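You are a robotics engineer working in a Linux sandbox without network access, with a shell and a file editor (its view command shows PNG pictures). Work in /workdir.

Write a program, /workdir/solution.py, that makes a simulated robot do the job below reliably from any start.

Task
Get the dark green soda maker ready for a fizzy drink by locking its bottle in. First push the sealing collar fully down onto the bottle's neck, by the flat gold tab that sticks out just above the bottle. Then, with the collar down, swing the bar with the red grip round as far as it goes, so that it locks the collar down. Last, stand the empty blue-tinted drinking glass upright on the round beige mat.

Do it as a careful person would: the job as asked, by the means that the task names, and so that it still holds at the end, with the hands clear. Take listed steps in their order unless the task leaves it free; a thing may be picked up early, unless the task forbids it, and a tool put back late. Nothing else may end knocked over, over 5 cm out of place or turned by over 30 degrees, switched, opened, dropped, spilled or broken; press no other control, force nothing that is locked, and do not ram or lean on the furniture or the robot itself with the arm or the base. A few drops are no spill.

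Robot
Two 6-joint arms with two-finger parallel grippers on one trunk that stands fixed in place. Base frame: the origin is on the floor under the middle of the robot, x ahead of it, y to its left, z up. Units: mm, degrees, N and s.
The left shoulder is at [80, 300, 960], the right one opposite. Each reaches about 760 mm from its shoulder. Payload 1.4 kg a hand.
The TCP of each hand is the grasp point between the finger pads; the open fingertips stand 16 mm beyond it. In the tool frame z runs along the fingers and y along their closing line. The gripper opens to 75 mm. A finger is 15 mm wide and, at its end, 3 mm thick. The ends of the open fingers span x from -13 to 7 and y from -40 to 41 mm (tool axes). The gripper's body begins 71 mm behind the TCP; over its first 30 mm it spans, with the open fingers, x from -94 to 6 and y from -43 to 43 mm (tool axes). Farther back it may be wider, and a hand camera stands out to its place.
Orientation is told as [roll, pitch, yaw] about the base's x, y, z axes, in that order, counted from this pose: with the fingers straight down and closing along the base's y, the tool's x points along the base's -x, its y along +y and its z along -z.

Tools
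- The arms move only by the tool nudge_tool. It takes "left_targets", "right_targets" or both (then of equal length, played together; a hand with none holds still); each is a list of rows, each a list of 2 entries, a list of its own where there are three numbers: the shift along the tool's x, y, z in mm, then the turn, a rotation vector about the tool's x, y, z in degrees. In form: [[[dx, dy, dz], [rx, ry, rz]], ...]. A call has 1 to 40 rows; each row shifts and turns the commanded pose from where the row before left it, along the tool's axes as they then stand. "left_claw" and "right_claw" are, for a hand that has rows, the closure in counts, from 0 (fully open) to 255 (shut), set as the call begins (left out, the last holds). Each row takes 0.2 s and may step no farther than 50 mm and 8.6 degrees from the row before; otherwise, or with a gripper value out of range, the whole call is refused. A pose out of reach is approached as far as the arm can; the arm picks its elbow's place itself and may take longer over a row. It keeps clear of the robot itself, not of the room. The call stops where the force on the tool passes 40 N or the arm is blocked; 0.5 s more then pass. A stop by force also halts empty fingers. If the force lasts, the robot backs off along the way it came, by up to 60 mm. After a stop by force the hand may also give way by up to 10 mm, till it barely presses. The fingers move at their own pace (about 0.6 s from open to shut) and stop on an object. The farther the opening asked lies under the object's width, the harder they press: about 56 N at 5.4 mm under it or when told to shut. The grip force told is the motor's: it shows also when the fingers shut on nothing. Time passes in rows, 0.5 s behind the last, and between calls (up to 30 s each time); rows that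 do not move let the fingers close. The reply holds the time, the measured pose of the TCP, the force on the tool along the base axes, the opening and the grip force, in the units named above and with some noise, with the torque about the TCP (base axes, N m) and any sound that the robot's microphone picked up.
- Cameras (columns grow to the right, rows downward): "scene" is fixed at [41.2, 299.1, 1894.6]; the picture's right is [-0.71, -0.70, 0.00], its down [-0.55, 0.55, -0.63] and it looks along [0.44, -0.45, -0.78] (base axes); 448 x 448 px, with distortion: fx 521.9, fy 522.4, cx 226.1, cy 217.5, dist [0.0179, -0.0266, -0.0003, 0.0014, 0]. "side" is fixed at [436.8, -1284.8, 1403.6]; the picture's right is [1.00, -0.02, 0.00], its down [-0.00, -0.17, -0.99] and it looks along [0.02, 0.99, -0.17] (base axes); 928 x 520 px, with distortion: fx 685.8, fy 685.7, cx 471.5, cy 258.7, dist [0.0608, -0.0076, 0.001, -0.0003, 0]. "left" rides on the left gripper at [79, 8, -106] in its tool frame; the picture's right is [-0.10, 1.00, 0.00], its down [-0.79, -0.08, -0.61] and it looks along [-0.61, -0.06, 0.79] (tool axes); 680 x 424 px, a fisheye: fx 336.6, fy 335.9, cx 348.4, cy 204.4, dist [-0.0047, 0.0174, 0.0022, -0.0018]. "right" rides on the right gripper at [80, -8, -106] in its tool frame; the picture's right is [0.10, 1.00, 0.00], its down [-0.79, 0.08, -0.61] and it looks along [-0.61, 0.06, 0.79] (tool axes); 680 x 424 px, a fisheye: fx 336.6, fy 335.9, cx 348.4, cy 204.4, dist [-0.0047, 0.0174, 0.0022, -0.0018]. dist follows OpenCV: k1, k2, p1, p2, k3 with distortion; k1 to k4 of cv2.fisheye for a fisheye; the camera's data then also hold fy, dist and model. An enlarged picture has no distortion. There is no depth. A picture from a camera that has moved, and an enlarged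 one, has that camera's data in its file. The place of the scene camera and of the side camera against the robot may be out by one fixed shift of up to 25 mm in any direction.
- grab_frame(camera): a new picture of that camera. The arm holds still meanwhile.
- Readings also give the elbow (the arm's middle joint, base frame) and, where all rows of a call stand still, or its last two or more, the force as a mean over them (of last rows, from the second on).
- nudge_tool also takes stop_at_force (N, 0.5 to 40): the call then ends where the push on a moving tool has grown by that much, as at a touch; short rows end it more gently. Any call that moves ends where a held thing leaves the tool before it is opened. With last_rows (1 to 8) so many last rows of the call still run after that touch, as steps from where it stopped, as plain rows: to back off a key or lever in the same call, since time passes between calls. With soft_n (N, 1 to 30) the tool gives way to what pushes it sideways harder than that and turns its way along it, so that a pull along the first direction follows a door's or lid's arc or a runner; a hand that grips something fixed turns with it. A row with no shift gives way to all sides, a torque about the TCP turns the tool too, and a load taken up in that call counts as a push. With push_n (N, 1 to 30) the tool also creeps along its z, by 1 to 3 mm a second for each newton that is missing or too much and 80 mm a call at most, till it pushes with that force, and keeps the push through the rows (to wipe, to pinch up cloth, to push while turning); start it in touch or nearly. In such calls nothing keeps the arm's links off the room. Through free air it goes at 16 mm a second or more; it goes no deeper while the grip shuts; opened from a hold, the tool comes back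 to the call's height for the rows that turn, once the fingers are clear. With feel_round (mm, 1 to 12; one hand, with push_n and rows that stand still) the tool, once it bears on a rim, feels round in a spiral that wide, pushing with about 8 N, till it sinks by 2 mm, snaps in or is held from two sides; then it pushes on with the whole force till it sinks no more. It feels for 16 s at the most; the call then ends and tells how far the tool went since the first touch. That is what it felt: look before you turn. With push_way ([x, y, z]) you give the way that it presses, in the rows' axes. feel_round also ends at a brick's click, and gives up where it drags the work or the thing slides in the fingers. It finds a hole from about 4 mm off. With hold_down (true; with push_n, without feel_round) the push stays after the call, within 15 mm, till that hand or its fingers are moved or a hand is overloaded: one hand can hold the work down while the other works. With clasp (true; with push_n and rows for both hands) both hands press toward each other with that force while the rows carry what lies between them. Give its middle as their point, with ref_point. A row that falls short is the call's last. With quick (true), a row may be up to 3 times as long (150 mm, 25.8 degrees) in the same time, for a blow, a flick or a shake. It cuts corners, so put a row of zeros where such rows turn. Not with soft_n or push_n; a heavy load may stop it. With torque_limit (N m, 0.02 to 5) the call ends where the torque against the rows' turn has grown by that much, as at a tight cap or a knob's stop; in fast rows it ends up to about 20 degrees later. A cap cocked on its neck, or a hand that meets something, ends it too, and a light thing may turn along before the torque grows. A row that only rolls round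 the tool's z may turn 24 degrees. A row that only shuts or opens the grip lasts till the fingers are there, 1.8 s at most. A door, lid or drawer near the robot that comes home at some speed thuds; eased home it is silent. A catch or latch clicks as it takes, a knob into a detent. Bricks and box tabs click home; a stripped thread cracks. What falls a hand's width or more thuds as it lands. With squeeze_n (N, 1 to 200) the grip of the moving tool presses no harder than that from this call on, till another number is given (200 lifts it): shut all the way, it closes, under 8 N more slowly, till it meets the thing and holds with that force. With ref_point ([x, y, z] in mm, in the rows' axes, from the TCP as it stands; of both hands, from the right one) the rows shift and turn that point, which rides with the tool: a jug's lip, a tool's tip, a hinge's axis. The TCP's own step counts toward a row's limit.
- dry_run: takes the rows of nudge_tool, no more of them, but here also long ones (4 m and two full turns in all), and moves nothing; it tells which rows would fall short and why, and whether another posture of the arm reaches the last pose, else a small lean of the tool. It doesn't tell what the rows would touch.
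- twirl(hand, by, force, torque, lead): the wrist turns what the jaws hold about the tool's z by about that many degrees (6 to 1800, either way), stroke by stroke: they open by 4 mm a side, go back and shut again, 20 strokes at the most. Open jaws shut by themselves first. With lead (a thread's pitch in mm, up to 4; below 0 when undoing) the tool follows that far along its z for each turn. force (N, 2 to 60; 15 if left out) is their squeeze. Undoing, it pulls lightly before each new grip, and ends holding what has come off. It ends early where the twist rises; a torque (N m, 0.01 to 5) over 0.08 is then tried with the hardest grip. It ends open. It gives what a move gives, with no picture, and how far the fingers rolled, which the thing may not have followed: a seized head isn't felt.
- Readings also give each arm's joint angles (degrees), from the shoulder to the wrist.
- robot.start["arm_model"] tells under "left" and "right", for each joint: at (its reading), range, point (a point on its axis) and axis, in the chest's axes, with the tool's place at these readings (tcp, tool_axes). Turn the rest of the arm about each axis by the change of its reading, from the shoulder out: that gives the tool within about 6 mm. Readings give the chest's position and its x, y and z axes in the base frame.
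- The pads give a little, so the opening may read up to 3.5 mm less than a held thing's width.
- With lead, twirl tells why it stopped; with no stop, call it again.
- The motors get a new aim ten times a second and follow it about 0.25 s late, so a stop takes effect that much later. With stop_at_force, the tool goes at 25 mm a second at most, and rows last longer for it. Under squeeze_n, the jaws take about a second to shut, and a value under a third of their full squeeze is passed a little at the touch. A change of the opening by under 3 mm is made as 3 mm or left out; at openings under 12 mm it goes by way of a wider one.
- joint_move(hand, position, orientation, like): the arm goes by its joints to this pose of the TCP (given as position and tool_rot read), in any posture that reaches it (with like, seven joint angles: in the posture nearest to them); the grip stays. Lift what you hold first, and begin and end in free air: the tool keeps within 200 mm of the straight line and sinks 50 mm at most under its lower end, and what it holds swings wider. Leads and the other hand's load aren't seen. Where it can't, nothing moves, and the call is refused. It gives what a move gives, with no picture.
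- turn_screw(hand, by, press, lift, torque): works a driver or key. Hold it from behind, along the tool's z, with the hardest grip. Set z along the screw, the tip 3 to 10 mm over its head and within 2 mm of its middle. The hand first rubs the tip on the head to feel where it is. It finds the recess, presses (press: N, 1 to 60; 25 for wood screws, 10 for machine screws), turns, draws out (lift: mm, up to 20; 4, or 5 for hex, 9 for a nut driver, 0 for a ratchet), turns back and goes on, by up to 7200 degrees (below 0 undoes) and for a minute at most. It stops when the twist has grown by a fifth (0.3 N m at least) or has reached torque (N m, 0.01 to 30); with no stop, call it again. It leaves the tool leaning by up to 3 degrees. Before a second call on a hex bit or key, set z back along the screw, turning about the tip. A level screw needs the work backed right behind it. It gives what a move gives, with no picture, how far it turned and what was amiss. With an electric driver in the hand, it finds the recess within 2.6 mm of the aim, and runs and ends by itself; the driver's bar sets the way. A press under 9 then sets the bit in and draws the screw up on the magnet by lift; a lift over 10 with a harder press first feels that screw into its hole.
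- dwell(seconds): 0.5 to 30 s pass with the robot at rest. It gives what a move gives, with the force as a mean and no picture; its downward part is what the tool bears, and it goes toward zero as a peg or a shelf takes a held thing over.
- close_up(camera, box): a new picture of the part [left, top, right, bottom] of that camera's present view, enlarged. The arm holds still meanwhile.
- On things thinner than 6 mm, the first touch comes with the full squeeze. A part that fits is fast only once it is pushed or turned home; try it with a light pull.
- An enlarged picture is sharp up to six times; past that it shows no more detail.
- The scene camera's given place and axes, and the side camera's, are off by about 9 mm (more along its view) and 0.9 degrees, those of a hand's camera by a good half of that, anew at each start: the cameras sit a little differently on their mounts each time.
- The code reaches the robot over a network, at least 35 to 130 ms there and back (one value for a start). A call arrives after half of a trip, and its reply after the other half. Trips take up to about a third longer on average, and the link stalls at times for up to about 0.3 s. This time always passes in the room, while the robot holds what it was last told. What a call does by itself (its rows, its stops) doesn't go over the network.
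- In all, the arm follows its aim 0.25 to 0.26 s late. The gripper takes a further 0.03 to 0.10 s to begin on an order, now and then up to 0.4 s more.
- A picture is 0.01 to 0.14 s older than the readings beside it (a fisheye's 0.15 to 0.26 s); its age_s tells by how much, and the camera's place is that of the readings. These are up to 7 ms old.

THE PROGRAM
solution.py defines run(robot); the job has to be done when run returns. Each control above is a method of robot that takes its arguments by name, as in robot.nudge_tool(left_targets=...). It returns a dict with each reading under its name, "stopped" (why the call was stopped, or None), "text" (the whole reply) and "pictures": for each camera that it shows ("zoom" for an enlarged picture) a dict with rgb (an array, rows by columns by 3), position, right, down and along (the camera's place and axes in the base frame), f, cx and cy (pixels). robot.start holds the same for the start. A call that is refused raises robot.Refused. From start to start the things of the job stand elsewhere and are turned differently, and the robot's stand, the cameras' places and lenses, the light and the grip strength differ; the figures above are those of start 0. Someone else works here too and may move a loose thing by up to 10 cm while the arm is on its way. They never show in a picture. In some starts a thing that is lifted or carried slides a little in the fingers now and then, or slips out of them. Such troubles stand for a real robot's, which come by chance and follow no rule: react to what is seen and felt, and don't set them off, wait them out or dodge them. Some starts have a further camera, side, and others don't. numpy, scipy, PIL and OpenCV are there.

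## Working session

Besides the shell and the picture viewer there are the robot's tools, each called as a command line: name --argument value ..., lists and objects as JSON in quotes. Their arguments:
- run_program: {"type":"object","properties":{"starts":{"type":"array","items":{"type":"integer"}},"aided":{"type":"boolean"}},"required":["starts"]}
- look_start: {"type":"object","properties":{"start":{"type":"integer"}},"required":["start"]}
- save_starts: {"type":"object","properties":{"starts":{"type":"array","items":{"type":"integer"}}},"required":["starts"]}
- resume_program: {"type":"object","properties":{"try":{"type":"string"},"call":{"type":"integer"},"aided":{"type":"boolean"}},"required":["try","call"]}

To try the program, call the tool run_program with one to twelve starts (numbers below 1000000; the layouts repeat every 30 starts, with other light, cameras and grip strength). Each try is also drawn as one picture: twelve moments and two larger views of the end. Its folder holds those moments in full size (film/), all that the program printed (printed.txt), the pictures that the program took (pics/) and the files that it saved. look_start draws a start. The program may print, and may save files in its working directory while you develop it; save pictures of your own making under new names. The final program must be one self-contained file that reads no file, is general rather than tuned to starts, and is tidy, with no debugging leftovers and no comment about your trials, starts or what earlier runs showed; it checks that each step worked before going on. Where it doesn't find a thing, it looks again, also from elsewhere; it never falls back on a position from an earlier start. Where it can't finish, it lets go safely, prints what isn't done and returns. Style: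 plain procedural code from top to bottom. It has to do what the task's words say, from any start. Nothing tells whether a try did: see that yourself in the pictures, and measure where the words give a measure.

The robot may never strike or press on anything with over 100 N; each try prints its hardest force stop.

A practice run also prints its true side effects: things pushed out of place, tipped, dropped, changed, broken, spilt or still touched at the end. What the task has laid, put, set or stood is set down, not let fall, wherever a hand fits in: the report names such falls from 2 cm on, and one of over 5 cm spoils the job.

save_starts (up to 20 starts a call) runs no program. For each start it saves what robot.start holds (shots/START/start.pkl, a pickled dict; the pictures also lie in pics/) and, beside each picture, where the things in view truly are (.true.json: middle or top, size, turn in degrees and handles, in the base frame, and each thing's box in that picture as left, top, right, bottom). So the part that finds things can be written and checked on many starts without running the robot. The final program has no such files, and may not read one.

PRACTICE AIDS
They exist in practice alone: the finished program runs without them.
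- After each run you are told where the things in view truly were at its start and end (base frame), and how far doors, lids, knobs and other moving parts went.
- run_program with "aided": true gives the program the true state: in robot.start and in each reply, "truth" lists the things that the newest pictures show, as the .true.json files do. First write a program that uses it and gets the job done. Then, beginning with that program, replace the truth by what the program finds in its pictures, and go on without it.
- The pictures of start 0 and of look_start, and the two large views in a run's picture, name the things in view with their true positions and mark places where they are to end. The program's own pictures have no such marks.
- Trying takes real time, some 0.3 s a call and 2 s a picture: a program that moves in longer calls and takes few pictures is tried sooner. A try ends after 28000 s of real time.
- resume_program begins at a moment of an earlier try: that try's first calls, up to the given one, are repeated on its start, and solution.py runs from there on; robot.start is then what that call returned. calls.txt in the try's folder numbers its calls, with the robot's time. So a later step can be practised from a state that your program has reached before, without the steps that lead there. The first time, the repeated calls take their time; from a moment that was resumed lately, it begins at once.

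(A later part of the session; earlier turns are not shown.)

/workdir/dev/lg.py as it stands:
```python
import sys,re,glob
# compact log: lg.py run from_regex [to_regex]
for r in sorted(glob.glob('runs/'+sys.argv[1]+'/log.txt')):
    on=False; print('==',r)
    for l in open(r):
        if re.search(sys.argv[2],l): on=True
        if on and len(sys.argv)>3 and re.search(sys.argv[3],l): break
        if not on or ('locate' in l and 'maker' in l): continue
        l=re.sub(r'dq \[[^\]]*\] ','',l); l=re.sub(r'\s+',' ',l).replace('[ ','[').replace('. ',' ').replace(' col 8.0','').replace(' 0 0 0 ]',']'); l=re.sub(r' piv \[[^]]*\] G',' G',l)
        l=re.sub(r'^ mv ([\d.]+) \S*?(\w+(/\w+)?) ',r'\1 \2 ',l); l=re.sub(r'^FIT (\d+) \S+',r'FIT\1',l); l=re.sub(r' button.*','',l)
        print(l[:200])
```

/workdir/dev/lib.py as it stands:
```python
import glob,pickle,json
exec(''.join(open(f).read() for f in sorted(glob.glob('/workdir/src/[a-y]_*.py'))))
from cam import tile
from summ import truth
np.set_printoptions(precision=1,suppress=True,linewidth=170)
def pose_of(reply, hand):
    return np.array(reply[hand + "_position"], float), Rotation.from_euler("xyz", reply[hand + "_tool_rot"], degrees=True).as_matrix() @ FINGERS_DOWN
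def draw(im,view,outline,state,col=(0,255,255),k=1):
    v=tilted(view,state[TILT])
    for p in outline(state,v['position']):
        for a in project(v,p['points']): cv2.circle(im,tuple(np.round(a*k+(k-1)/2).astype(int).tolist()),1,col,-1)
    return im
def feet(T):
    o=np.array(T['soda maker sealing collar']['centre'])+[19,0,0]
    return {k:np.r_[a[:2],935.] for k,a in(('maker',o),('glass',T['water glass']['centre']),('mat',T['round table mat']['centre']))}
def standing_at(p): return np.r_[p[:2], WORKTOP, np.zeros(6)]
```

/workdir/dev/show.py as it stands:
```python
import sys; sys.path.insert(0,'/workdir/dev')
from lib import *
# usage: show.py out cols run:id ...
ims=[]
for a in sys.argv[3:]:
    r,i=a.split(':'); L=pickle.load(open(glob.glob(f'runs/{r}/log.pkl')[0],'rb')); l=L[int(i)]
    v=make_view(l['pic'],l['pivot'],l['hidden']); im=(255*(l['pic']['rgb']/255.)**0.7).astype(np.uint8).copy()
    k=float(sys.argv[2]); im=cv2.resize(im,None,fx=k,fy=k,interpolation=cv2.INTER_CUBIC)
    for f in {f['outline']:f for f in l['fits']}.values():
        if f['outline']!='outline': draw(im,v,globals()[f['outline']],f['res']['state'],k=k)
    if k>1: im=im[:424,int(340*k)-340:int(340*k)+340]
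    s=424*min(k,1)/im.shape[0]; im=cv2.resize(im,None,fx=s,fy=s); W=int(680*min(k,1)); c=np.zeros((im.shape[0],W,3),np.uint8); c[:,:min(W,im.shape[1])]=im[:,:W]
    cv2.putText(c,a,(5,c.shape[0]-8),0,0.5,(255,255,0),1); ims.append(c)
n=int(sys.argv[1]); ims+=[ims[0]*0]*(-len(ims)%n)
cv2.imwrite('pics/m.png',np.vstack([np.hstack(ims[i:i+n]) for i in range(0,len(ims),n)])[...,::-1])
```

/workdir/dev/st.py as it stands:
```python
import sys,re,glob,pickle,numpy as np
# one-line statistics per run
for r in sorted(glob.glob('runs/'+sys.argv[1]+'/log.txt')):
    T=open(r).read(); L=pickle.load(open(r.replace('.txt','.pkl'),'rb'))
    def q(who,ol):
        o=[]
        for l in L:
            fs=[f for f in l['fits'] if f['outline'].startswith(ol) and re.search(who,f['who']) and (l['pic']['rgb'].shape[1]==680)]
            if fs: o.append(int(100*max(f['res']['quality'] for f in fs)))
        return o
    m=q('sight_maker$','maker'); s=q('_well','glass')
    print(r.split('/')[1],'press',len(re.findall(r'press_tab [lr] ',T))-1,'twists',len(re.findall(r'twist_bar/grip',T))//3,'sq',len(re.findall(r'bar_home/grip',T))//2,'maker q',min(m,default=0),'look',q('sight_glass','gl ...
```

run_program --starts '[17,20,21,23,24,26,27,28,29]' --aided true

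```text
start 17: the program ran to its end; ended at 222 s after 153 calls; force stops 0; side effects: none; picture: runs/019_start17/film.png
truly, at the start (base frame, mm): soda maker sealing collar middle [561.0, 50.0, 1187.0], slid to 0.3 (shut 0.0, open 8.0); soda maker lock bar middle [574.0, -9.0, 1194.0], turned to 0.0 degrees (shut 0.0, open 40.0); water glass middle [440.0, 228.0, 988.0], turned 130.0 degrees; round table mat middle [473.0, -190.0, 937.0], turned 109.0 degrees; back ring switch middle [422.0, 285.0, 944.0], turned to -8.0 degrees (shut -8.0, open 8.0); back ring plus button middle [423.0, 317.0, 941.0], slid to -0.0 (shut 0.0, open 2.0); back ring minus button middle [423.0, 377.0, 941.0], slid to -0.0 (shut 0.0, open 2.0); front ring plus button middle [423.0, 467.0, 941.0], slid to -0.0 (shut 0.0, open 2.0); front ring minus button middle [423.0, 527.0, 941.0], slid to -0.0 (shut 0.0, open 2.0); front ring switch middle [422.0, 559.0, 944.0], turned to -8.0 degrees (shut -8.0, open 8.0); cutlery drawer middle [483.0, 390.0, 756.0], slid to 0.0 (shut 0.0, open 377.0); soda bottle middle [580.0, 50.0, 1062.0], turned -90.0 degrees; soda maker middle [623.0, 50.0, 1092.0], turned -90.0 degrees; soda maker gas button middle [590.0, 50.0, 1253.0], slid to -0.0 (shut 0.0, open 2.0)
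truly, at the end (base frame, mm): soda maker sealing collar middle [561.0, 51.0, 1179.0], slid to 8.0 (shut 0.0, open 8.0); soda maker lock bar middle [560.0, 29.0, 1194.0], turned to 40.0 degrees (shut 0.0, open 40.0); water glass middle [479.0, -185.0, 992.0], turned 102.0 degrees; round table mat middle [473.0, -190.0, 937.0], turned 109.0 degrees; back ring plus button middle [423.0, 317.0, 941.0], slid to -0.0 (shut 0.0, open 2.0); back ring minus button middle [423.0, 377.0, 941.0], slid to -0.0 (shut 0.0, open 2.0); back ring switch middle [422.0, 285.0, 944.0], turned to -8.0 degrees (shut -8.0, open 8.0); front ring plus button middle [423.0, 467.0, 941.0], slid to -0.0 (shut 0.0, open 2.0); front ring minus button middle [423.0, 527.0, 941.0], slid to -0.0 (shut 0.0, open 2.0); front ring switch middle [422.0, 559.0, 944.0], turned to -8.0 degrees (shut -8.0, open 8.0); coffee capsule lid middle [659.0, -300.0, 1161.0], turned to -0.0 degrees (shut 0.0, open 92.0); soda bottle middle [580.0, 50.0, 1062.0], turned -90.0 degrees; soda maker gas button middle [590.0, 50.0, 1254.0], slid to -0.0 (shut 0.0, open 2.0); cutlery drawer middle [483.0, 390.0, 756.0], slid to 0.0 (shut 0.0, open 377.0)
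truly, parts that move: soda maker sealing collar slides from 0 (shut) to 8 (open) mm: 0.3 at the start, 0.3 to 8 on the way, 8 at the end; soda maker lock bar turns from 0 (shut) to 40 (open) degrees: 0 at the start, 0 to 40 on the way, 40 at the end; back ring switch turns from -8 (shut) to 8 (open) degrees: -8 at the start, -8 to -8 on the way, -8 at the end; back ring plus button slides from 0 (shut) to 2 (open) mm: -0 at the start, -0 to -0 on the way, -0 at the end; back ring minus button slides from 0 (shut) to 2 (open) mm: -0 at the start, -0 to -0 on the way, -0 at the end; front ring plus button slides from 0 (shut) to 2 (open) mm: -0 at the start, -0 to -0 on the way, -0 at the end; front ring minus button slides from 0 (shut) to 2 (open) mm: -0 at the start, -0 to -0 on the way, -0 at the end; front ring switch turns from -8 (shut) to 8 (open) degrees: -8 at the start, -8 to -8 on the way, -8 at the end
The bottle is locked in and the glass stands on the mat.

start 20: the program ran to its end; ended at 203 s after 147 calls; force stops 0; side effects: none; picture: runs/019_start20/film.png
truly, at the start (base frame, mm): soda maker sealing collar middle [611.0, 100.0, 1187.0], slid to 0.3 (shut 0.0, open 8.0); soda maker lock bar middle [624.0, 41.0, 1194.0], turned to 0.0 degrees (shut 0.0, open 40.0); water glass middle [562.0, 236.0, 988.0], turned -104.0 degrees; round table mat middle [643.0, -89.0, 937.0], turned -179.0 degrees; back ring switch middle [472.0, 335.0, 944.0], turned to -8.0 degrees (shut -8.0, open 8.0); back ring plus button middle [473.0, 367.0, 941.0], slid to -0.0 (shut 0.0, open 2.0); back ring minus button middle [473.0, 427.0, 941.0], slid to -0.0 (shut 0.0, open 2.0); front ring plus button middle [473.0, 517.0, 941.0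], slid to -0.0 (shut 0.0, open 2.0); front ring minus button middle [473.0, 577.0, 941.0], slid to -0.0 (shut 0.0, open 2.0); front ring switch middle [472.0, 609.0, 944.0], turned to -8.0 degrees (shut -8.0, open 8.0); soda bottle middle [630.0, 100.0, 1062.0], turned -90.0 degrees; cutlery drawer middle [533.0, 440.0, 756.0], slid to 0.0 (shut 0.0, open 377.0); soda maker middle [673.0, 100.0, 1092.0], turned -90.0 degrees; soda maker gas button middle [640.0, 100.0, 1253.0], slid to -0.0 (shut 0.0, open 2.0)
truly, at the end (base frame, mm): soda maker sealing collar middle [611.0, 102.0, 1179.0], slid to 8.0 (shut 0.0, open 8.0); soda maker lock bar middle [610.0, 80.0, 1194.0], turned to 40.0 degrees (shut 0.0, open 40.0); water glass middle [650.0, -82.0, 992.0], turned -151.0 degrees; round table mat middle [643.0, -89.0, 937.0], turned -179.0 degrees; back ring switch middle [472.0, 335.0, 944.0], turned to -8.0 degrees (shut -8.0, open 8.0); back ring plus button middle [473.0, 367.0, 941.0], slid to -0.0 (shut 0.0, open 2.0); back ring minus button middle [473.0, 427.0, 941.0], slid to -0.0 (shut 0.0, open 2.0); front ring plus button middle [473.0, 517.0, 941.0], slid to -0.0 (shut 0.0, open 2.0); front ring minus button middle [473.0, 577.0, 941.0], slid to -0.0 (shut 0.0, open 2.0); front ring switch middle [472.0, 609.0, 944.0], turned to -8.0 degrees (shut -8.0, open 8.0); coffee capsule lid middle [709.0, -250.0, 1161.0], turned to -0.0 degrees (shut 0.0, open 92.0); soda bottle middle [630.0, 102.0, 1062.0], turned -91.0 degrees; soda maker gas button middle [640.0, 101.0, 1254.0], slid to -0.0 (shut 0.0, open 2.0)
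truly, parts that move: soda maker sealing collar slides from 0 (shut) to 8 (open) mm: 0.3 at the start, 0.3 to 8 on the way, 8 at the end; soda maker lock bar turns from 0 (shut) to 40 (open) degrees: 0 at the start, 0 to 40 on the way, 40 at the end; back ring switch turns from -8 (shut) to 8 (open) degrees: -8 at the start, -8 to -8 on the way, -8 at the end; back ring plus button slides from 0 (shut) to 2 (open) mm: -0 at the start, -0 to -0 on the way, -0 at the end; back ring minus button slides from 0 (shut) to 2 (open) mm: -0 at the start, -0 to -0 on the way, -0 at the end; front ring plus button slides from 0 (shut) to 2 (open) mm: -0 at the start, -0 to -0 on the way, -0 at the end; front ring minus button slides from 0 (shut) to 2 (open) mm: -0 at the start, -0 to -0 on the way, -0 at the end; front ring switch turns from -8 (shut) to 8 (open) degrees: -8 at the start, -8 to -8 on the way, -8 at the end
The bottle is locked in and the glass stands on the mat.

start 21: the program ran to its end; ended at 162 s after 111 calls; force stops 0; side effects: none; picture: runs/019_start21/film.png
truly, at the start (base frame, mm): soda maker sealing collar middle [561.0, -50.0, 1187.0], slid to 0.3 (shut 0.0, open 8.0); soda maker lock bar middle [574.0, -109.0, 1194.0], turned to 0.0 degrees (shut 0.0, open 40.0); water glass middle [668.0, 109.0, 988.0], turned 14.0 degrees; round table mat middle [432.0, -277.0, 937.0], turned 5.0 degrees; back ring minus button middle [423.0, 277.0, 941.0], slid to -0.0 (shut 0.0, open 2.0); front ring plus button middle [423.0, 367.0, 941.0], slid to -0.0 (shut 0.0, open 2.0); back ring plus button middle [423.0, 217.0, 941.0], slid to -0.0 (shut 0.0, open 2.0); back ring switch middle [422.0, 185.0, 944.0], turned to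 -8.0 degrees (shut -8.0, open 8.0); front ring minus button middle [423.0, 427.0, 941.0], slid to -0.0 (shut 0.0, open 2.0); front ring switch middle [422.0, 459.0, 944.0], turned to -8.0 degrees (shut -8.0, open 8.0); cutlery drawer middle [483.0, 290.0, 756.0], slid to 0.0 (shut 0.0, open 377.0); coffee capsule lid middle [659.0, -400.0, 1161.0], turned to -0.0 degrees (shut 0.0, open 92.0); soda bottle middle [580.0, -50.0, 1062.0], turned -90.0 degrees
truly, at the end (base frame, mm): soda maker sealing collar middle [561.0, -49.0, 1179.0], slid to 8.0 (shut 0.0, open 8.0); soda maker lock bar middle [560.0, -71.0, 1194.0], turned to 40.0 degrees (shut 0.0, open 40.0); water glass middle [430.0, -277.0, 992.0], turned -25.0 degrees; round table mat middle [432.0, -277.0, 937.0], turned 5.0 degrees; front ring plus button middle [423.0, 367.0, 941.0], slid to -0.0 (shut 0.0, open 2.0); back ring minus button middle [423.0, 277.0, 941.0], slid to -0.0 (shut 0.0, open 2.0); front ring minus button middle [423.0, 427.0, 941.0], slid to -0.0 (shut 0.0, open 2.0); front ring switch middle [422.0, 459.0, 944.0], turned to -8.0 degrees (shut -8.0, open 8.0); back ring plus button middle [423.0, 217.0, 941.0], slid to -0.0 (shut 0.0, open 2.0); back ring switch middle [422.0, 185.0, 944.0], turned to -8.0 degrees (shut -8.0, open 8.0); coffee capsule lid middle [659.0, -400.0, 1161.0], turned to -0.0 degrees (shut 0.0, open 92.0); soda bottle middle [580.0, -49.0, 1062.0], turned -90.0 degrees; soda maker gas button middle [590.0, -49.0, 1254.0], slid to -0.0 (shut 0.0, open 2.0); cutlery drawer middle [483.0, 290.0, 756.0], slid to 0.0 (shut 0.0, open 377.0)
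truly, parts that move: soda maker sealing collar slides from 0 (shut) to 8 (open) mm: 0.3 at the start, 0.3 to 8 on the way, 8 at the end; soda maker lock bar turns from 0 (shut) to 40 (open) degrees: 0 at the start, 0 to 40 on the way, 40 at the end; back ring minus button slides from 0 (shut) to 2 (open) mm: -0 at the start, -0 to -0 on the way, -0 at the end; front ring plus button slides from 0 (shut) to 2 (open) mm: -0 at the start, -0 to -0 on the way, -0 at the end; back ring plus button slides from 0 (shut) to 2 (open) mm: -0 at the start, -0 to -0 on the way, -0 at the end; back ring switch turns from -8 (shut) to 8 (open) degrees: -8 at the start, -8 to -8 on the way, -8 at the end; front ring minus button slides from 0 (shut) to 2 (open) mm: -0 at the start, -0 to -0 on the way, -0 at the end; front ring switch turns from -8 (shut) to 8 (open) degrees: -8 at the start, -8 to -8 on the way, -8 at the end
The bottle is locked in and the glass stands on the mat.

start 23: the program ran to its end; ended at 169 s after 113 calls; force stops 0; side effects: none; picture: runs/019_start23/film.png
truly, at the start (base frame, mm): soda maker sealing collar middle [611.0, 100.0, 1187.0], slid to 0.3 (shut 0.0, open 8.0); soda maker lock bar middle [624.0, 41.0, 1194.0], turned to 0.0 degrees (shut 0.0, open 40.0); water glass middle [499.0, 243.0, 988.0], turned -72.0 degrees; round table mat middle [550.0, -65.0, 937.0], turned 88.0 degrees; back ring switch middle [472.0, 335.0, 944.0], turned to -8.0 degrees (shut -8.0, open 8.0); back ring plus button middle [473.0, 367.0, 941.0], slid to -0.0 (shut 0.0, open 2.0); back ring minus button middle [473.0, 427.0, 941.0], slid to -0.0 (shut 0.0, open 2.0); front ring plus button middle [473.0, 517.0, 941.0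], slid to -0.0 (shut 0.0, open 2.0); front ring minus button middle [473.0, 577.0, 941.0], slid to -0.0 (shut 0.0, open 2.0); front ring switch middle [472.0, 609.0, 944.0], turned to -8.0 degrees (shut -8.0, open 8.0); soda bottle middle [630.0, 100.0, 1062.0], turned -90.0 degrees; cutlery drawer middle [533.0, 440.0, 756.0], slid to 0.0 (shut 0.0, open 377.0); soda maker middle [673.0, 100.0, 1092.0], turned -90.0 degrees; soda maker gas button middle [640.0, 100.0, 1253.0], slid to -0.0 (shut 0.0, open 2.0)
truly, at the end (base frame, mm): soda maker sealing collar middle [611.0, 99.0, 1179.0], slid to 8.0 (shut 0.0, open 8.0); soda maker lock bar middle [611.0, 77.0, 1194.0], turned to 40.0 degrees (shut 0.0, open 40.0); water glass middle [555.0, -64.0, 992.0], turned -89.0 degrees; round table mat middle [550.0, -65.0, 937.0], turned 88.0 degrees; back ring switch middle [472.0, 335.0, 944.0], turned to -8.0 degrees (shut -8.0, open 8.0); back ring plus button middle [473.0, 367.0, 941.0], slid to -0.0 (shut 0.0, open 2.0); back ring minus button middle [473.0, 427.0, 941.0], slid to -0.0 (shut 0.0, open 2.0); front ring plus button middle [473.0, 517.0, 941.0], slid to -0.0 (shut 0.0, open 2.0); front ring minus button middle [473.0, 577.0, 941.0], slid to -0.0 (shut 0.0, open 2.0); front ring switch middle [472.0, 609.0, 944.0], turned to -8.0 degrees (shut -8.0, open 8.0); soda bottle middle [630.0, 99.0, 1062.0], turned -90.0 degrees; coffee capsule lid middle [709.0, -250.0, 1161.0], turned to -0.0 degrees (shut 0.0, open 92.0); soda maker gas button middle [640.0, 99.0, 1253.0], slid to -0.0 (shut 0.0, open 2.0)
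truly, parts that move: soda maker sealing collar slides from 0 (shut) to 8 (open) mm: 0.3 at the start, 0.3 to 8 on the way, 8 at the end; soda maker lock bar turns from 0 (shut) to 40 (open) degrees: 0 at the start, 0 to 40 on the way, 40 at the end; back ring switch turns from -8 (shut) to 8 (open) degrees: -8 at the start, -8 to -8 on the way, -8 at the end; back ring plus button slides from 0 (shut) to 2 (open) mm: -0 at the start, -0 to -0 on the way, -0 at the end; back ring minus button slides from 0 (shut) to 2 (open) mm: -0 at the start, -0 to -0 on the way, -0 at the end; front ring plus button slides from 0 (shut) to 2 (open) mm: -0 at the start, -0 to -0 on the way, -0 at the end; front ring minus button slides from 0 (shut) to 2 (open) mm: -0 at the start, -0 to -0 on the way, -0 at the end; front ring switch turns from -8 (shut) to 8 (open) degrees: -8 at the start, -8 to -8 on the way, -8 at the end
The bottle is locked in and the glass stands on the mat.

start 24: the program ran to its end; ended at 149 s after 114 calls; force stops 0; side effects: none; picture: runs/019_start24/film.png
truly, at the start (base frame, mm): soda maker sealing collar middle [661.0, 450.0, 1187.0], slid to 0.3 (shut 0.0, open 8.0); soda maker lock bar middle [674.0, 391.0, 1194.0], turned to 0.0 degrees (shut 0.0, open 40.0); water glass middle [587.0, 611.0, 988.0], turned 98.0 degrees; round table mat middle [594.0, 231.0, 937.0], turned -175.0 degrees; pan cupboard door middle [438.0, 270.0, 493.0], turned to 0.0 degrees (shut 0.0, open 90.0); sink cupboard left door middle [438.0, -139.0, 493.0], turned to 0.0 degrees (shut 0.0, open 90.0)
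truly, at the end (base frame, mm): soda maker sealing collar middle [661.0, 450.0, 1179.0], slid to 8.0 (shut 0.0, open 8.0); soda maker lock bar middle [660.0, 428.0, 1194.0], turned to 40.0 degrees (shut 0.0, open 40.0); water glass middle [586.0, 228.0, 992.0], turned 59.0 degrees; round table mat middle [594.0, 231.0, 937.0], turned -175.0 degrees; soda bottle middle [680.0, 450.0, 1062.0], turned -90.0 degrees; soda maker gas button middle [690.0, 450.0, 1254.0], slid to -0.0 (shut 0.0, open 2.0)
truly, parts that move: soda maker sealing collar slides from 0 (shut) to 8 (open) mm: 0.3 at the start, 0.3 to 8 on the way, 8 at the end; soda maker lock bar turns from 0 (shut) to 40 (open) degrees: 0 at the start, 0 to 40 on the way, 40 at the end; pan cupboard door turns from 0 (shut) to 90 (open) degrees: 0 at the start, 0 to 0 on the way, 0 at the end; sink cupboard left door turns from 0 (shut) to 90 (open) degrees: 0 at the start, 0 to 0 on the way, 0 at the end; soda maker gas button slides from 0 (shut) to 2 (open) mm: -0 at the start, -0 to -0 on the way, -0 at the end; back ring switch turns from -8 (shut) to 8 (open) degrees: -8 at the start, -8 to -8 on the way, -8 at the end; coffee capsule lid turns from 0 (shut) to 92 (open) degrees: -0 at the start, -0 to -0 on the way, -0 at the end; back ring plus button slides from 0 (shut) to 2 (open) mm: -0 at the start, -0 to -0 on the way, -0 at the end
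The bottle is locked in and the glass stands on the mat.

start 26: the program ran to its end; ended at 175 s after 118 calls; force stops 0; side effects: none; picture: runs/019_start26/film.png
truly, at the start (base frame, mm): soda maker sealing collar middle [611.0, 100.0, 1187.0], slid to 0.3 (shut 0.0, open 8.0); soda maker lock bar middle [624.0, 41.0, 1194.0], turned to 0.0 degrees (shut 0.0, open 40.0); water glass middle [598.0, 277.0, 988.0], turned 108.0 degrees; round table mat middle [522.0, -106.0, 937.0], turned 14.0 degrees; back ring switch middle [472.0, 335.0, 944.0], turned to -8.0 degrees (shut -8.0, open 8.0); back ring plus button middle [473.0, 367.0, 941.0], slid to -0.0 (shut 0.0, open 2.0); back ring minus button middle [473.0, 427.0, 941.0], slid to -0.0 (shut 0.0, open 2.0); front ring plus button middle [473.0, 517.0, 941.0], slid to -0.0 (shut 0.0, open 2.0); front ring minus button middle [473.0, 577.0, 941.0], slid to -0.0 (shut 0.0, open 2.0); front ring switch middle [472.0, 609.0, 944.0], turned to -8.0 degrees (shut -8.0, open 8.0); soda bottle middle [630.0, 100.0, 1062.0], turned -90.0 degrees; cutlery drawer middle [533.0, 440.0, 756.0], slid to 0.0 (shut 0.0, open 377.0); soda maker middle [673.0, 100.0, 1092.0], turned -90.0 degrees; soda maker gas button middle [640.0, 100.0, 1253.0], slid to -0.0 (shut 0.0, open 2.0)
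truly, at the end (base frame, mm): soda maker sealing collar middle [611.0, 101.0, 1179.0], slid to 8.0 (shut 0.0, open 8.0); soda maker lock bar middle [610.0, 79.0, 1194.0], turned to 40.0 degrees (shut 0.0, open 40.0); water glass middle [523.0, -101.0, 992.0], turned 70.0 degrees; round table mat middle [522.0, -106.0, 937.0], turned 14.0 degrees; back ring switch middle [472.0, 335.0, 944.0], turned to -8.0 degrees (shut -8.0, open 8.0); back ring plus button middle [473.0, 367.0, 941.0], slid to -0.0 (shut 0.0, open 2.0); back ring minus button middle [473.0, 427.0, 941.0], slid to -0.0 (shut 0.0, open 2.0); front ring plus button middle [473.0, 517.0, 941.0], slid to -0.0 (shut 0.0, open 2.0); front ring minus button middle [473.0, 577.0, 941.0], slid to -0.0 (shut 0.0, open 2.0); front ring switch middle [472.0, 609.0, 944.0], turned to -8.0 degrees (shut -8.0, open 8.0); coffee capsule lid middle [709.0, -250.0, 1161.0], turned to -0.0 degrees (shut 0.0, open 92.0); soda bottle middle [630.0, 101.0, 1062.0], turned -90.0 degrees; soda maker gas button middle [640.0, 101.0, 1254.0], slid to -0.0 (shut 0.0, open 2.0)
truly, parts that move: soda maker sealing collar slides from 0 (shut) to 8 (open) mm: 0.3 at the start, 0.3 to 8 on the way, 8 at the end; soda maker lock bar turns from 0 (shut) to 40 (open) degrees: 0 at the start, 0 to 40 on the way, 40 at the end; back ring switch turns from -8 (shut) to 8 (open) degrees: -8 at the start, -8 to -8 on the way, -8 at the end; back ring plus button slides from 0 (shut) to 2 (open) mm: -0 at the start, -0 to -0 on the way, -0 at the end; back ring minus button slides from 0 (shut) to 2 (open) mm: -0 at the start, -0 to -0 on the way, -0 at the end; front ring plus button slides from 0 (shut) to 2 (open) mm: -0 at the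 start, -0 to -0 on the way, -0 at the end; front ring minus button slides from 0 (shut) to 2 (open) mm: -0 at the start, -0 to -0 on the way, -0 at the end; front ring switch turns from -8 (shut) to 8 (open) degrees: -8 at the start, -8 to -8 on the way, -8 at the end
The bottle is locked in and the glass stands on the mat.

start 27: the program ran to its end; ended at 226 s after 167 calls; force stops 0; side effects: none; picture: runs/019_start27/film.png
truly, at the start (base frame, mm): soda maker sealing collar middle [611.0, 0.0, 1187.0], slid to 0.3 (shut 0.0, open 8.0); soda maker lock bar middle [624.0, -59.0, 1194.0], turned to 0.0 degrees (shut 0.0, open 40.0); water glass middle [662.0, 156.0, 988.0], turned 67.0 degrees; round table mat middle [680.0, -162.0, 937.0], turned -1.0 degrees; back ring minus button middle [473.0, 327.0, 941.0], slid to -0.0 (shut 0.0, open 2.0); back ring plus button middle [473.0, 267.0, 941.0], slid to -0.0 (shut 0.0, open 2.0); back ring switch middle [472.0, 235.0, 944.0], turned to -8.0 degrees (shut -8.0, open 8.0); front ring plus button middle [473.0, 417.0, 941.0], slid to -0.0 (shut 0.0, open 2.0); front ring minus button middle [473.0, 477.0, 941.0], slid to -0.0 (shut 0.0, open 2.0); front ring switch middle [472.0, 509.0, 944.0], turned to -8.0 degrees (shut -8.0, open 8.0); cutlery drawer middle [533.0, 340.0, 756.0], slid to 0.0 (shut 0.0, open 377.0); soda bottle middle [630.0, 0.0, 1062.0], turned -90.0 degrees
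truly, at the end (base frame, mm): soda maker sealing collar middle [611.0, 0.0, 1179.0], slid to 8.0 (shut 0.0, open 8.0); soda maker lock bar middle [610.0, -22.0, 1194.0], turned to 40.0 degrees (shut 0.0, open 40.0); water glass middle [677.0, -162.0, 992.0], turned 16.0 degrees; round table mat middle [680.0, -162.0, 937.0], turned -1.0 degrees; back ring minus button middle [473.0, 327.0, 941.0], slid to -0.0 (shut 0.0, open 2.0); back ring plus button middle [473.0, 267.0, 941.0], slid to -0.0 (shut 0.0, open 2.0); front ring plus button middle [473.0, 417.0, 941.0], slid to -0.0 (shut 0.0, open 2.0); back ring switch middle [472.0, 235.0, 944.0], turned to -8.0 degrees (shut -8.0, open 8.0); front ring minus button middle [473.0, 477.0, 941.0], slid to -0.0 (shut 0.0, open 2.0); front ring switch middle [472.0, 509.0, 944.0], turned to -8.0 degrees (shut -8.0, open 8.0); coffee capsule lid middle [709.0, -350.0, 1161.0], turned to -0.0 degrees (shut 0.0, open 92.0)
truly, parts that move: soda maker sealing collar slides from 0 (shut) to 8 (open) mm: 0.3 at the start, 0.3 to 8 on the way, 8 at the end; soda maker lock bar turns from 0 (shut) to 40 (open) degrees: 0 at the start, 0 to 40 on the way, 40 at the end; back ring minus button slides from 0 (shut) to 2 (open) mm: -0 at the start, -0 to -0 on the way, -0 at the end; back ring plus button slides from 0 (shut) to 2 (open) mm: -0 at the start, -0 to -0 on the way, -0 at the end; back ring switch turns from -8 (shut) to 8 (open) degrees: -8 at the start, -8 to -8 on the way, -8 at the end; front ring plus button slides from 0 (shut) to 2 (open) mm: -0 at the start, -0 to -0 on the way, -0 at the end; front ring minus button slides from 0 (shut) to 2 (open) mm: -0 at the start, -0 to -0 on the way, -0 at the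 end; front ring switch turns from -8 (shut) to 8 (open) degrees: -8 at the start, -8 to -8 on the way, -8 at the end
The bottle is locked in and the glass stands on the mat.

start 28: the program ran to its end; ended at 171 s after 118 calls; force stops 0; side effects: none; picture: runs/019_start28/film.png
truly, at the start (base frame, mm): soda maker sealing collar middle [561.0, 50.0, 1187.0], slid to 0.3 (shut 0.0, open 8.0); soda maker lock bar middle [574.0, -9.0, 1194.0], turned to 0.0 degrees (shut 0.0, open 40.0); water glass middle [668.0, 196.0, 988.0], turned -7.0 degrees; round table mat middle [567.0, -120.0, 937.0], turned -83.0 degrees; back ring switch middle [422.0, 285.0, 944.0], turned to -8.0 degrees (shut -8.0, open 8.0); back ring plus button middle [423.0, 317.0, 941.0], slid to -0.0 (shut 0.0, open 2.0); front ring plus button middle [423.0, 467.0, 941.0], slid to -0.0 (shut 0.0, open 2.0); front ring minus button middle [423.0, 527.0, 941.0], slid to -0.0 (shut 0.0, open 2.0); front ring switch middle [422.0, 559.0, 944.0], turned to -8.0 degrees (shut -8.0, open 8.0); cutlery drawer middle [483.0, 390.0, 756.0], slid to 0.0 (shut 0.0, open 377.0); soda bottle middle [580.0, 50.0, 1062.0], turned -90.0 degrees; soda maker middle [623.0, 50.0, 1092.0], turned -90.0 degrees; soda maker gas button middle [590.0, 50.0, 1253.0], slid to -0.0 (shut 0.0, open 2.0)
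truly, at the end (base frame, mm): soda maker sealing collar middle [561.0, 50.0, 1179.0], slid to 8.0 (shut 0.0, open 8.0); soda maker lock bar middle [560.0, 28.0, 1194.0], turned to 40.0 degrees (shut 0.0, open 40.0); water glass middle [563.0, -128.0, 992.0], turned -38.0 degrees; round table mat middle [567.0, -120.0, 937.0], turned -83.0 degrees; back ring plus button middle [423.0, 317.0, 941.0], slid to -0.0 (shut 0.0, open 2.0); back ring switch middle [422.0, 285.0, 944.0], turned to -8.0 degrees (shut -8.0, open 8.0); back ring minus button middle [423.0, 377.0, 941.0], slid to -0.0 (shut 0.0, open 2.0); front ring switch middle [422.0, 559.0, 944.0], turned to -8.0 degrees (shut -8.0, open 8.0); coffee capsule lid middle [659.0, -300.0, 1161.0], turned to -0.0 degrees (shut 0.0, open 92.0); soda bottle middle [580.0, 50.0, 1062.0], turned -90.0 degrees; cutlery drawer middle [483.0, 390.0, 756.0], slid to 0.0 (shut 0.0, open 377.0); soda maker gas button middle [590.0, 50.0, 1254.0], slid to -0.0 (shut 0.0, open 2.0)
truly, parts that move: soda maker sealing collar slides from 0 (shut) to 8 (open) mm: 0.3 at the start, 0.3 to 8 on the way, 8 at the end; soda maker lock bar turns from 0 (shut) to 40 (open) degrees: 0 at the start, 0 to 40 on the way, 40 at the end; back ring switch turns from -8 (shut) to 8 (open) degrees: -8 at the start, -8 to -8 on the way, -8 at the end; back ring plus button slides from 0 (shut) to 2 (open) mm: -0 at the start, -0 to -0 on the way, -0 at the end; front ring plus button slides from 0 (shut) to 2 (open) mm: -0 at the start, -0 to -0 on the way, -0 at the end; front ring minus button slides from 0 (shut) to 2 (open) mm: -0 at the start, -0 to -0 on the way, -0 at the end; front ring switch turns from -8 (shut) to 8 (open)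 degrees: -8 at the start, -8 to -8 on the way, -8 at the end; cutlery drawer slides from 0 (shut) to 377 (open) mm: 0 at the start, 0 to 0 on the way, 0 at the end
The bottle is locked in and the glass stands on the mat.

start 29: the program ran to its end; ended at 234 s after 200 calls; force stops 0; side effects: none; picture: runs/019_start29/film.png
truly, at the start (base frame, mm): soda maker sealing collar middle [561.0, -50.0, 1187.0], slid to 0.3 (shut 0.0, open 8.0); soda maker lock bar middle [574.0, -109.0, 1194.0], turned to 0.0 degrees (shut 0.0, open 40.0); water glass middle [566.0, 92.0, 988.0], turned -89.0 degrees; round table mat middle [449.0, -218.0, 937.0], turned -92.0 degrees; back ring minus button middle [423.0, 277.0, 941.0], slid to -0.0 (shut 0.0, open 2.0); front ring plus button middle [423.0, 367.0, 941.0], slid to -0.0 (shut 0.0, open 2.0); back ring plus button middle [423.0, 217.0, 941.0], slid to -0.0 (shut 0.0, open 2.0); back ring switch middle [422.0, 185.0, 944.0], turned to -8.0 degrees (shut -8.0, open 8.0); front ring minus button middle [423.0, 427.0, 941.0], slid to -0.0 (shut 0.0, open 2.0); front ring switch middle [422.0, 459.0, 944.0], turned to -8.0 degrees (shut -8.0, open 8.0); cutlery drawer middle [483.0, 290.0, 756.0], slid to 0.0 (shut 0.0, open 377.0); coffee capsule lid middle [659.0, -400.0, 1161.0], turned to -0.0 degrees (shut 0.0, open 92.0); soda bottle middle [580.0, -50.0, 1062.0], turned -90.0 degrees
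truly, at the end (base frame, mm): soda maker sealing collar middle [561.0, -49.0, 1179.0], slid to 8.0 (shut 0.0, open 8.0); soda maker lock bar middle [560.0, -71.0, 1194.0], turned to 40.0 degrees (shut 0.0, open 40.0); water glass middle [447.0, -218.0, 992.0], turned -131.0 degrees; round table mat middle [449.0, -218.0, 937.0], turned -92.0 degrees; front ring plus button middle [423.0, 367.0, 941.0], slid to -0.0 (shut 0.0, open 2.0); back ring minus button middle [423.0, 277.0, 941.0], slid to -0.0 (shut 0.0, open 2.0); front ring minus button middle [423.0, 427.0, 941.0], slid to -0.0 (shut 0.0, open 2.0); front ring switch middle [422.0, 459.0, 944.0], turned to -8.0 degrees (shut -8.0, open 8.0); back ring plus button middle [423.0, 217.0, 941.0], slid to -0.0 (shut 0.0, open 2.0); back ring switch middle [422.0, 185.0, 944.0], turned to -8.0 degrees (shut -8.0, open 8.0); coffee capsule lid middle [659.0, -400.0, 1161.0], turned to -0.0 degrees (shut 0.0, open 92.0); cutlery drawer middle [483.0, 290.0, 756.0], slid to 0.0 (shut 0.0, open 377.0); soda bottle middle [580.0, -49.0, 1062.0], turned -90.0 degrees; soda maker gas button middle [590.0, -49.0, 1253.0], slid to -0.0 (shut 0.0, open 2.0)
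truly, parts that move: soda maker sealing collar slides from 0 (shut) to 8 (open) mm: 0.3 at the start, 0.3 to 8 on the way, 8 at the end; soda maker lock bar turns from 0 (shut) to 40 (open) degrees: 0 at the start, 0 to 40 on the way, 40 at the end; back ring minus button slides from 0 (shut) to 2 (open) mm: -0 at the start, -0 to -0 on the way, -0 at the end; front ring plus button slides from 0 (shut) to 2 (open) mm: -0 at the start, -0 to -0 on the way, -0 at the end; back ring plus button slides from 0 (shut) to 2 (open) mm: -0 at the start, -0 to -0 on the way, -0 at the end; back ring switch turns from -8 (shut) to 8 (open) degrees: -8 at the start, -8 to -8 on the way, -8 at the end; front ring minus button slides from 0 (shut) to 2 (open) mm: -0 at the start, -0 to -0 on the way, -0 at the end; front ring switch turns from -8 (shut) to 8 (open) degrees: -8 at the start, -8 to -8 on the way, -8 at the end
The bottle is locked in and the glass stands on the mat.
```

```bash
cd /workdir && cp -r src /tmp/src_v18 && python3 dev/st.py '019*'; python3 dev/lg.py 019_start29 'move_glass' | grep -v "take_glass\|slide/settle" | cut -c1-130 | head -120
```

```text
019_start17 press 6 twists 1 sq 1 maker q 73 look [100, 91, 97, 94] take [80, 83, 73, 80, 76, 77] held 66 10 mat [77, 100] byhand 0 stops 1
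019_start20 press 4 twists 1 sq 1 maker q 57 look [93, 94, 97] take [82, 80, 90, 93] held 79 11 mat [55, 100] byhand 0 stops 1
019_start21 press 2 twists 1 sq 1 maker q 79 look [98, 94] take [83, 88] held 68 9 mat [72, 97] byhand 0 stops 1
019_start23 press 2 twists 1 sq 1 maker q 79 look [93, 92, 91] take [38, 84, 82] held 80 7 mat [88, 100] byhand 0 stops 0
019_start24 press 6 twists 1 sq 1 maker q 69 look [93, 92] take [78, 78] held 75 9 mat [80, 100] byhand 0 stops 1
019_start26 press 3 twists 1 sq 1 maker q 73 look [98, 92] take [90, 91] held 73 8 mat [69, 100] byhand 0 stops 1
019_start27 press 6 twists 1 sq 1 maker q 70 look [97, 93, 93, 96, 97] take [91, 93, 83, 84, 26, 83, 90] held 75 12 mat [69, 100] byhand 0 stops 1
019_start28 press 4 twists 1 sq 1 maker q 78 look [96, 88] take [82, 89] held 78 10 mat [72, 100] byhand 0 stops 1
019_start29 press 6 twists 1 sq 1 maker q 71 look [93, 95, 95, 94, 95, 96, 94, 95] take [82, 81, 68, 63, 69, 67, 62, 77, 84] held 48 13 mat [58, 100, 100, 100, 100, 100, 100, 86, 100] byhand 0 stops 1
== runs/019_start29/log.txt
122.3 move_glass/slide l [558.7 85.8 1031 ] F [0 0 -4] w 68.5 G [556 93.] t1 z948.0 
FIT30 glass [557 88.3 977.2 2.9 2.2 -0.7] q 0.90 rim 37/37 bottom 79/79 walls 37/58 
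FIT30 glass [556.9 88.3 977.3 2.8 2.1 -0.6] q 0.88 rim 37/37 bottom 79/79 walls 33/58 
125.7 bring_to_goal/carry l [436.8 59.1 1041.6] F [5 -2 0] w 68.5 G [435 69.] t1 z959.0 
FIT31 glass [434.6 59.8 973.1 3.4 1.6 -0.7] q 0.90 rim 25/35 bottom 79/79 walls 58/58 
FIT31 glass [434.5 59.8 973.1 3.4 1.6 -0.7] q 0.90 rim 22/33 bottom 79/79 walls 58/58 
128.0 bring_to_goal/carry l [414.4 -70.2 1045 ] F [-3 3 -5] w 68.5 G [415 -58.] t1 z962.0 
FIT32 glass [412.4 -68.7 977.9 4.2 -0.1 -0.7] q 0.88 rim 25/33 bottom 79/79 walls 50/58 
FIT32 glass [412.4 -68.7 977.9 4.2 -0 -0.7] q 0.88 rim 25/33 bottom 79/79 walls 50/58 
129.9 bring_to_goal/carry l [408.1 -109.3 1046.1] F [-3 5 -5] w 67.6 G [409 -96.] t1 z962.0 
FIT33 glass [406.2 -107.4 978.6 4.1 -0.1 -0.7] q 0.86 rim 27/33 bottom 70/79 walls 50/58 
FIT33 glass [412.8 -116.5 953.5 5.5 2.1 -0.7] q 0.42 rim 20/64 bottom 4/62 walls 66/79 
131.8 bring_to_goal/carry l [400.4 -146 1072.4] F [-4 6 -5] w 67.6 G [402 -133.] t1 z988.0 
FIT34 glass [403 -147.4 984.5 3.7 -0.5 -0.6] q 0.50 rim 27/60 bottom 4/58 walls 70/79 
FIT34 glass [406.4 -153.1 995.1 7.2 1 -0.7] q 0.62 rim 29/60 bottom 50/83 walls 58/62 
133.1 bring_to_goal/carry l [398.9 -166.1 1075.2] F [-3 6 -5] w 67.6 G [401 -153.] t1 z990.0 
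FIT35 glass [402.4 -173.1 986.9 3.1 0.5 -0.6] q 0.42 rim 20/60 bottom 8/62 walls 58/75 
FIT35 glass [405.8 -177.2 997.8 6 0.8 -0.6] q 0.58 rim 29/64 bottom 41/87 walls 58/58 
135.0 bring_to_goal/check_mat l [393 -167.6 1088.5] F [-4 6 -6] w 67.6 G [394 -153.] t4 z1003.0 
FIT36 mat_o [442.5 -222 947.2 5.9 1.2 -0.5] q 0.58 mat 29/30 
FIT36 mat_o [442.2 -224.2 947.7 5.2 1.2 -0.8] q 0.56 mat 27/29 
FIT37 mat_o [438.6 -213.9 935 0 -0 0] q 0.11 mat 5/5 
FIT39 mat_o [391.5 544.7 935 0 -0 -0] q 0.27 mat 13/51 
FIT40 mat_o [403 541.2 935.1 -0 0 -0] q 0.21 mat 11/52 
FIT41 mat_o [441.2 -212.1 939.1 -0 -0 0] q 1.00 mat 98/98 
137.3 bring_to_goal/check_mat l [397.5 -169.5 1062.6] F [4 -6 2] w 67.6 G [397 -157.] t1 z977.0 
139.5 bring_to_goal/carry l [421 -200.3 1077.7] F [-5 5 -6] w 67.6 G [421 -189.] t1 z991.0 
FIT42 glass [424.6 -206.1 989.8 2.7 -0.1 -0.6] q 0.41 rim 20/60 bottom 4/62 walls 62/79 
FIT42 glass [428 -213.9 1001.4 4.5 0.4 -0.6] q 0.57 rim 27/64 bottom 45/91 walls 58/58 
141.0 bring_to_goal/carry l [424.7 -205.3 1055.5] F [-3 3 -4] w 67.6 G [424 -192.] t1 z969.0 
FIT43 glass [428.5 -211.7 966.5 5.8 0.7 -0.7] q 0.44 rim 18/62 bottom 8/66 walls 70/75 
FIT43 glass [433.2 -221 964.3 7.2 6.5 -0.7] q 0.49 rim 20/70 bottom 41/79 walls 58/70 
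142.9 set_down/slide l [418.9 -207.6 1040.7] F [6 -7 1] w 67.6 G [421 -193.] t1 z954.0 
144.4 set_down/slide l [415.4 -203.3 1028.9] F [-2 4 -4] w 67.6 G [417 -188.] t3 z942.0 
145.4 set_down/let_go l [411.7 -203.8 1025.3] F [5 -6 4] w 67.6 G [414 -188.] t4 z939.0 
146.6 let_go/grip l [410.9 -204.6 1022.2] F [2 -2 0] w 75.0 G [412 -185.] t0 z940.0 
149.3 back_out/slide l [370.3 -154.5 1070.3] F [4 -5 3] w 75.0 G [412 -185.] t0 z940.0 
151.1 sight_glass/travel l [340.5 -104.2 1092.9] F [-1 3 -3] w 75.0 G [412 -185.] t0 z940.0 
FIT44 glass [411.6 -196.4 949 3.8 0.5 -0.7] q 0.96 rim 100/100 bottom 91/100 walls 91/100 
FIT45 mat_o [446.9 -225.6 942.4 4.2 1.5 -0.1] q 1.00 mat 56/56 
FIT46 glass [409 -196.9 955.6 4.4 0.5 -1.4] q 0.69 rim 50/93 bottom 79/100 walls 66/70 
156.2 back_out/slide l [336 -111.2 1028.6] F [3 -4 1] w 75.0 G [412 -185.] t0 z940.0 
159.1 sight_glass/travel l [329.8 -90.7 1095.7] F [-5 7 -6] w 75.0 G [412 -185.] t0 z940.0 
FIT47 glass [411.6 -198.5 948.4 3.5 0.6 -0.7] q 0.96 rim 100/100 bottom 87/100 walls 95/100 
FIT48 mat_o [445.8 -227 942.7 4.3 1.2 -0.4] q 1.00 mat 66/66 
FIT49 glass [408.6 -197.5 955.4 4.5 0.6 -1.3] q 0.63 rim 47/100 bottom 79/100 walls 70/87 
163.9 back_out/slide l [336.6 -111.3 1026.1] F [5 -4 3] w 75.0 G [412 -185.] t0 z940.0 
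166.9 sight_glass/travel l [329.3 -93.4 1093.7] F [-2 4 -5] w 75.0 G [412 -185.] t0 z940.0 
FIT50 glass [411.6 -198.5 948.8 3.7 0.3 -0.7] q 0.95 rim 100/100 bottom 87/100 walls 91/100 
FIT51 mat_o [445.4 -228 942.7 4.1 1.3 -0.6] q 1.00 mat 68/68 
FIT52 glass [409.1 -196.8 955.7 4.4 0.5 -1.1] q 0.70 rim 50/93 bottom 83/100 walls 66/70 
172.2 back_out/slide l [336.4 -112.1 1026.8] F [3 -3 0] w 75.0 G [412 -185.] t0 z940.0 
175.1 sight_glass/travel l [330 -92.6 1095.6] F [-2 4 -4] w 75.0 G [412 -185.] t0 z940.0 
FIT53 glass [411.3 -198.8 948.4 3.7 0.4 -0.6] q 0.96 rim 100/100 bottom 91/100 walls 91/100 
FIT54 mat_o [445.6 -228.5 941.9 4.1 1.3 -0.6] q 1.00 mat 66/66 
FIT55 glass [409.4 -196.4 955 4.4 0.6 -0.8] q 0.67 rim 47/93 bottom 83/100 walls 62/70 
180.0 back_out/slide l [336 -113.1 1025.8] F [3 -4 1] w 75.0 G [412 -185.] t0 z940.0 
182.9 sight_glass/travel l [329.3 -94.2 1096.4] F [-1 2 -1] w 75.0 G [412 -185.] t0 z940.0 
FIT56 glass [411 -198.5 948.4 3.8 0.6 -0.7] q 0.97 rim 100/100 bottom 91/100 walls 95/100 
FIT57 mat_o [445.4 -228.4 942 4.2 1.3 -0.7] q 1.00 mat 63/63 
FIT58 glass [409.6 -196.4 955.6 4.4 0.7 -0.7] q 0.63 rim 43/93 bottom 79/100 walls 58/70 
187.8 back_out/slide l [336.5 -112.9 1026.3] F [2 -4 2] w 75.0 G [412 -185.] t0 z940.0 
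191.7 draw_in/travel l [288.9 337.2 1135.6] F [1 -1 -2] w 75.0 G [412 -185.] t0 z940.0 
FIT59 maker [572.8 -47.4 937 0 0 0 -0.4 5.7 39 ] q 0.89 head 91/100 tab 71/100 grip 100/100
FIT59 maker [534.9 -48.4 935.2 -0 0 0 3 5.7 39 ] q 0.39 head 45/100 tab 56/100 grip 0/100
FIT59 maker [754.2 13.9 935.2 0 0 0 -9.7 5.7 39 ] q 0.18 head 0/100 tab 83/100 grip 0/100
FIT60 maker [574 -46.7 943.3 -0.1 0 -0 0.7 5.7 39 ] q 0.78 head 89/100 tab 71/100 grip 100/100
FIT60 maker [548.5 -39.6 939.8 -0.1 0 0 3.9 5.7 39 ] q 0.33 head 25/100 tab 67/100 grip 0/100
FIT60 maker [573.9 -48.9 943.9 -0.1 0 -0 0.6 5.7 39 ] q 0.79 head 89/100 tab 71/100 grip 100/100
FIT61 mat_o [445.4 -220 935 -0 0 -0] q 0.08 mat 4/4 
FIT63 mat_o [791.3 50.9 935.1 -0 0 0] q 0.36 mat 18/27 
FIT64 mat_o [796.4 702.6 934.9 0 -0 -0] q 0.49 mat 30/62 
FIT65 mat_o [441.5 -209.6 937.2 -0 0 -0] q 0.97 mat 80/83 
FIT66 glass [396.6 -221.1 935 0 -0 0] q 0.02 rim 0/0 bottom 4/20 walls 0/4 
FIT68 glass [796.3 56 934.9 0 -0 0] q 0.15 rim 12/100 bottom 12/100 walls 20/100 
FIT69 glass [776 38.9 935.2 -0 0 -0] q 0.17 rim 8/100 bottom 12/100 walls 37/100 
FIT70 glass [402.4 -166.8 937.2 -0 -0 -0] q 0.97 rim 100/100 bottom 95/100 walls 91/100 
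196.7 view_maker/travel r [416.1 -104.2 1216.8] F [-2 -2 -4] w 74.7 G [412 -185.] t0 z940.0 
FIT71 maker [580.2 -48.1 937 -0.9 1.5 0.1 -0 6.1 40.3] q 0.95 head 70/79 tab 96/100 grip 100/100
FIT71 maker [581.8 -46.1 937.4 -0.9 1.5 0.4 -0 6.5 39.9] q 0.96 head 70/79 tab 100/100 grip 100/100
199.3 sight_glass/travel r [290.4 -210.9 1096.9] F [1 2 2] w 74.7 G [412 -185.] t0 z940.0 
FIT72 glass [420.2 -180.2 939.9 0.8 1 2] q 0.95 rim 93/93 bottom 100/100 walls 79/100 
FIT73 mat_o [450.2 -211.7 935.3 1.2 1.8 2.5] q 1.00 mat 65/65 
FIT74 glass [417.9 -182.9 943.7 0.5 1.1 1.4] q 0.77 rim 72/100 bottom 91/100 walls 70/100 
FIT75 glass [417.1 -182.2 944.4 0.5 0.9 1.6] q 0.84 rim 79/100 bottom 100/100 walls 79/100 
212.9 move_glass/slide r [407.9 -185.5 1032.5] F [1 0 -5] w 67.9 G [404 -188.] t0 z962.0 
FIT76 glass [409.3 -186.2 967.2 0.7 0.2 1.6] q 0.85 rim 27/35 bottom 100/100 walls 33/50 
FIT76 glass [409.3 -186.2 967.3 0.7 0.1 1.6] q 0.85 rim 27/35 bottom 100/100 walls 33/50 
214.2 bring_to_goal/carry r [401.2 -211.9 1042.2] F [2 2 -1] w 67.3 G [398 -213.] t3 z969.0 
FIT77 glass [401.4 -211.9 977.4 0.3 1.2 1.6] q 0.89 rim 25/35 bottom 100/100 walls 45/50 
215.2 bring_to_goal/carry r [396.9 -224 1044.2] F [2 2 0] w 67.3 G [393 -224.] t3 z971.0 
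FIT78 glass [397.1 -224.1 979.9 0.7 3.3 1.6] q 0.85 rim 27/35 bottom 95/100 walls 37/50 
FIT78 glass [419.8 -225.2 969.5 -3.1 3.3 1.6] q 0.55 rim 33/72 bottom 50/100 walls 50/58 
216.5 bring_to_goal/check_mat r [397.9 -223.9 1052 ] F [-2 -1 -5] w 67.3 G [393 -226.] t2 z981.0 
FIT79 mat_o [450.5 -215.8 938.3 0.7 1.7 1.7] q 0.86 mat 43/43 
217.8 bring_to_goal/check_mat r [393.4 -224.7 1040.3] F [5 0 2] w 67.3 G [390 -227.] t2 z968.0 
218.9 bring_to_goal/carry r [428.6 -218.7 1039.2] F [-2 1 -3] w 67.3 G [425 -220.] t2 z967.0 
FIT80 glass [428.8 -218.7 974.6 0.8 2.2 1.6] q 0.90 rim 29/33 bottom 100/100 walls 37/50 
FIT80 glass [444.1 -219.1 965.2 -2.2 4.8 1.6] q 0.56 rim 18/66 bottom 83/100 walls 41/58 
220.0 bring_to_goal/carry r [447.6 -217.1 1039.3] F [-3 0 -3] w 67.3 G [444 -218.] t2 z968.0 
FIT81 glass [448.1 -217.4 974.4 0.7 2.4 1.6] q 0.83 rim 29/35 bottom 100/100 walls 25/50 
FIT81 glass [448 -217.5 974.4 0.7 2.5 1.6] q 0.83 rim 29/35 bottom 100/100 walls 25/50 
222.1 set_down/slide r [447.5 -216.8 1018.7] F [1 1 -1] w 67.0 G [445 -218.] t6 z944.0 
223.7 set_down/slide r [444.9 -217 1010.9] F [0 0 0] w 67.0 G [442 -219.] t5 z938.0 
224.8 set_down/slide r [447.9 -216.7 1009.9] F [1 0 3] w 67.0 G [443 -218.] t4 z939.0 
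225.8 set_down/let_go r [447.9 -216.5 1009.9] F [0 0 0] w 67.0 G [443 -218.] t4 z939.0 
227.2 let_go/grip r [447.9 -216.4 1009.9] F [0 0 1] w 75.0 G [447 -218.] t0 z940.0 
229.9 back_out/slide r [381.8 -228.6 1054.6] F [2 0 0] w 75.0 G [447 -218.] t0 z940.0 
232.1 sight_glass/travel r [321.3 -243.5 1093.2] F [-2 0 -3] w 75.0 G [447 -218.] t0 z940.0 
FIT82 glass [455.2 -214.6 939.9 1 0.8 1.3] q 0.96 rim 100/100 bottom 95/100 walls 87/100 
FIT83 mat_o [450.8 -217 934.8 0.6 1.7 1.4] q 1.00 mat 84/84 
234.0 draw_in/travel r [287.7 -340.1 1135.9] F [1 0 -2] w 75.0 G [447 -218.] t0 z940.0 
```

```bash
cd /workdir && rm -f pics/m.png; python3 dev/show.py 2 1.6 019_start29:46 019_start29:74 018_start12:29 018_start12:33
```

```text
(no output)
```

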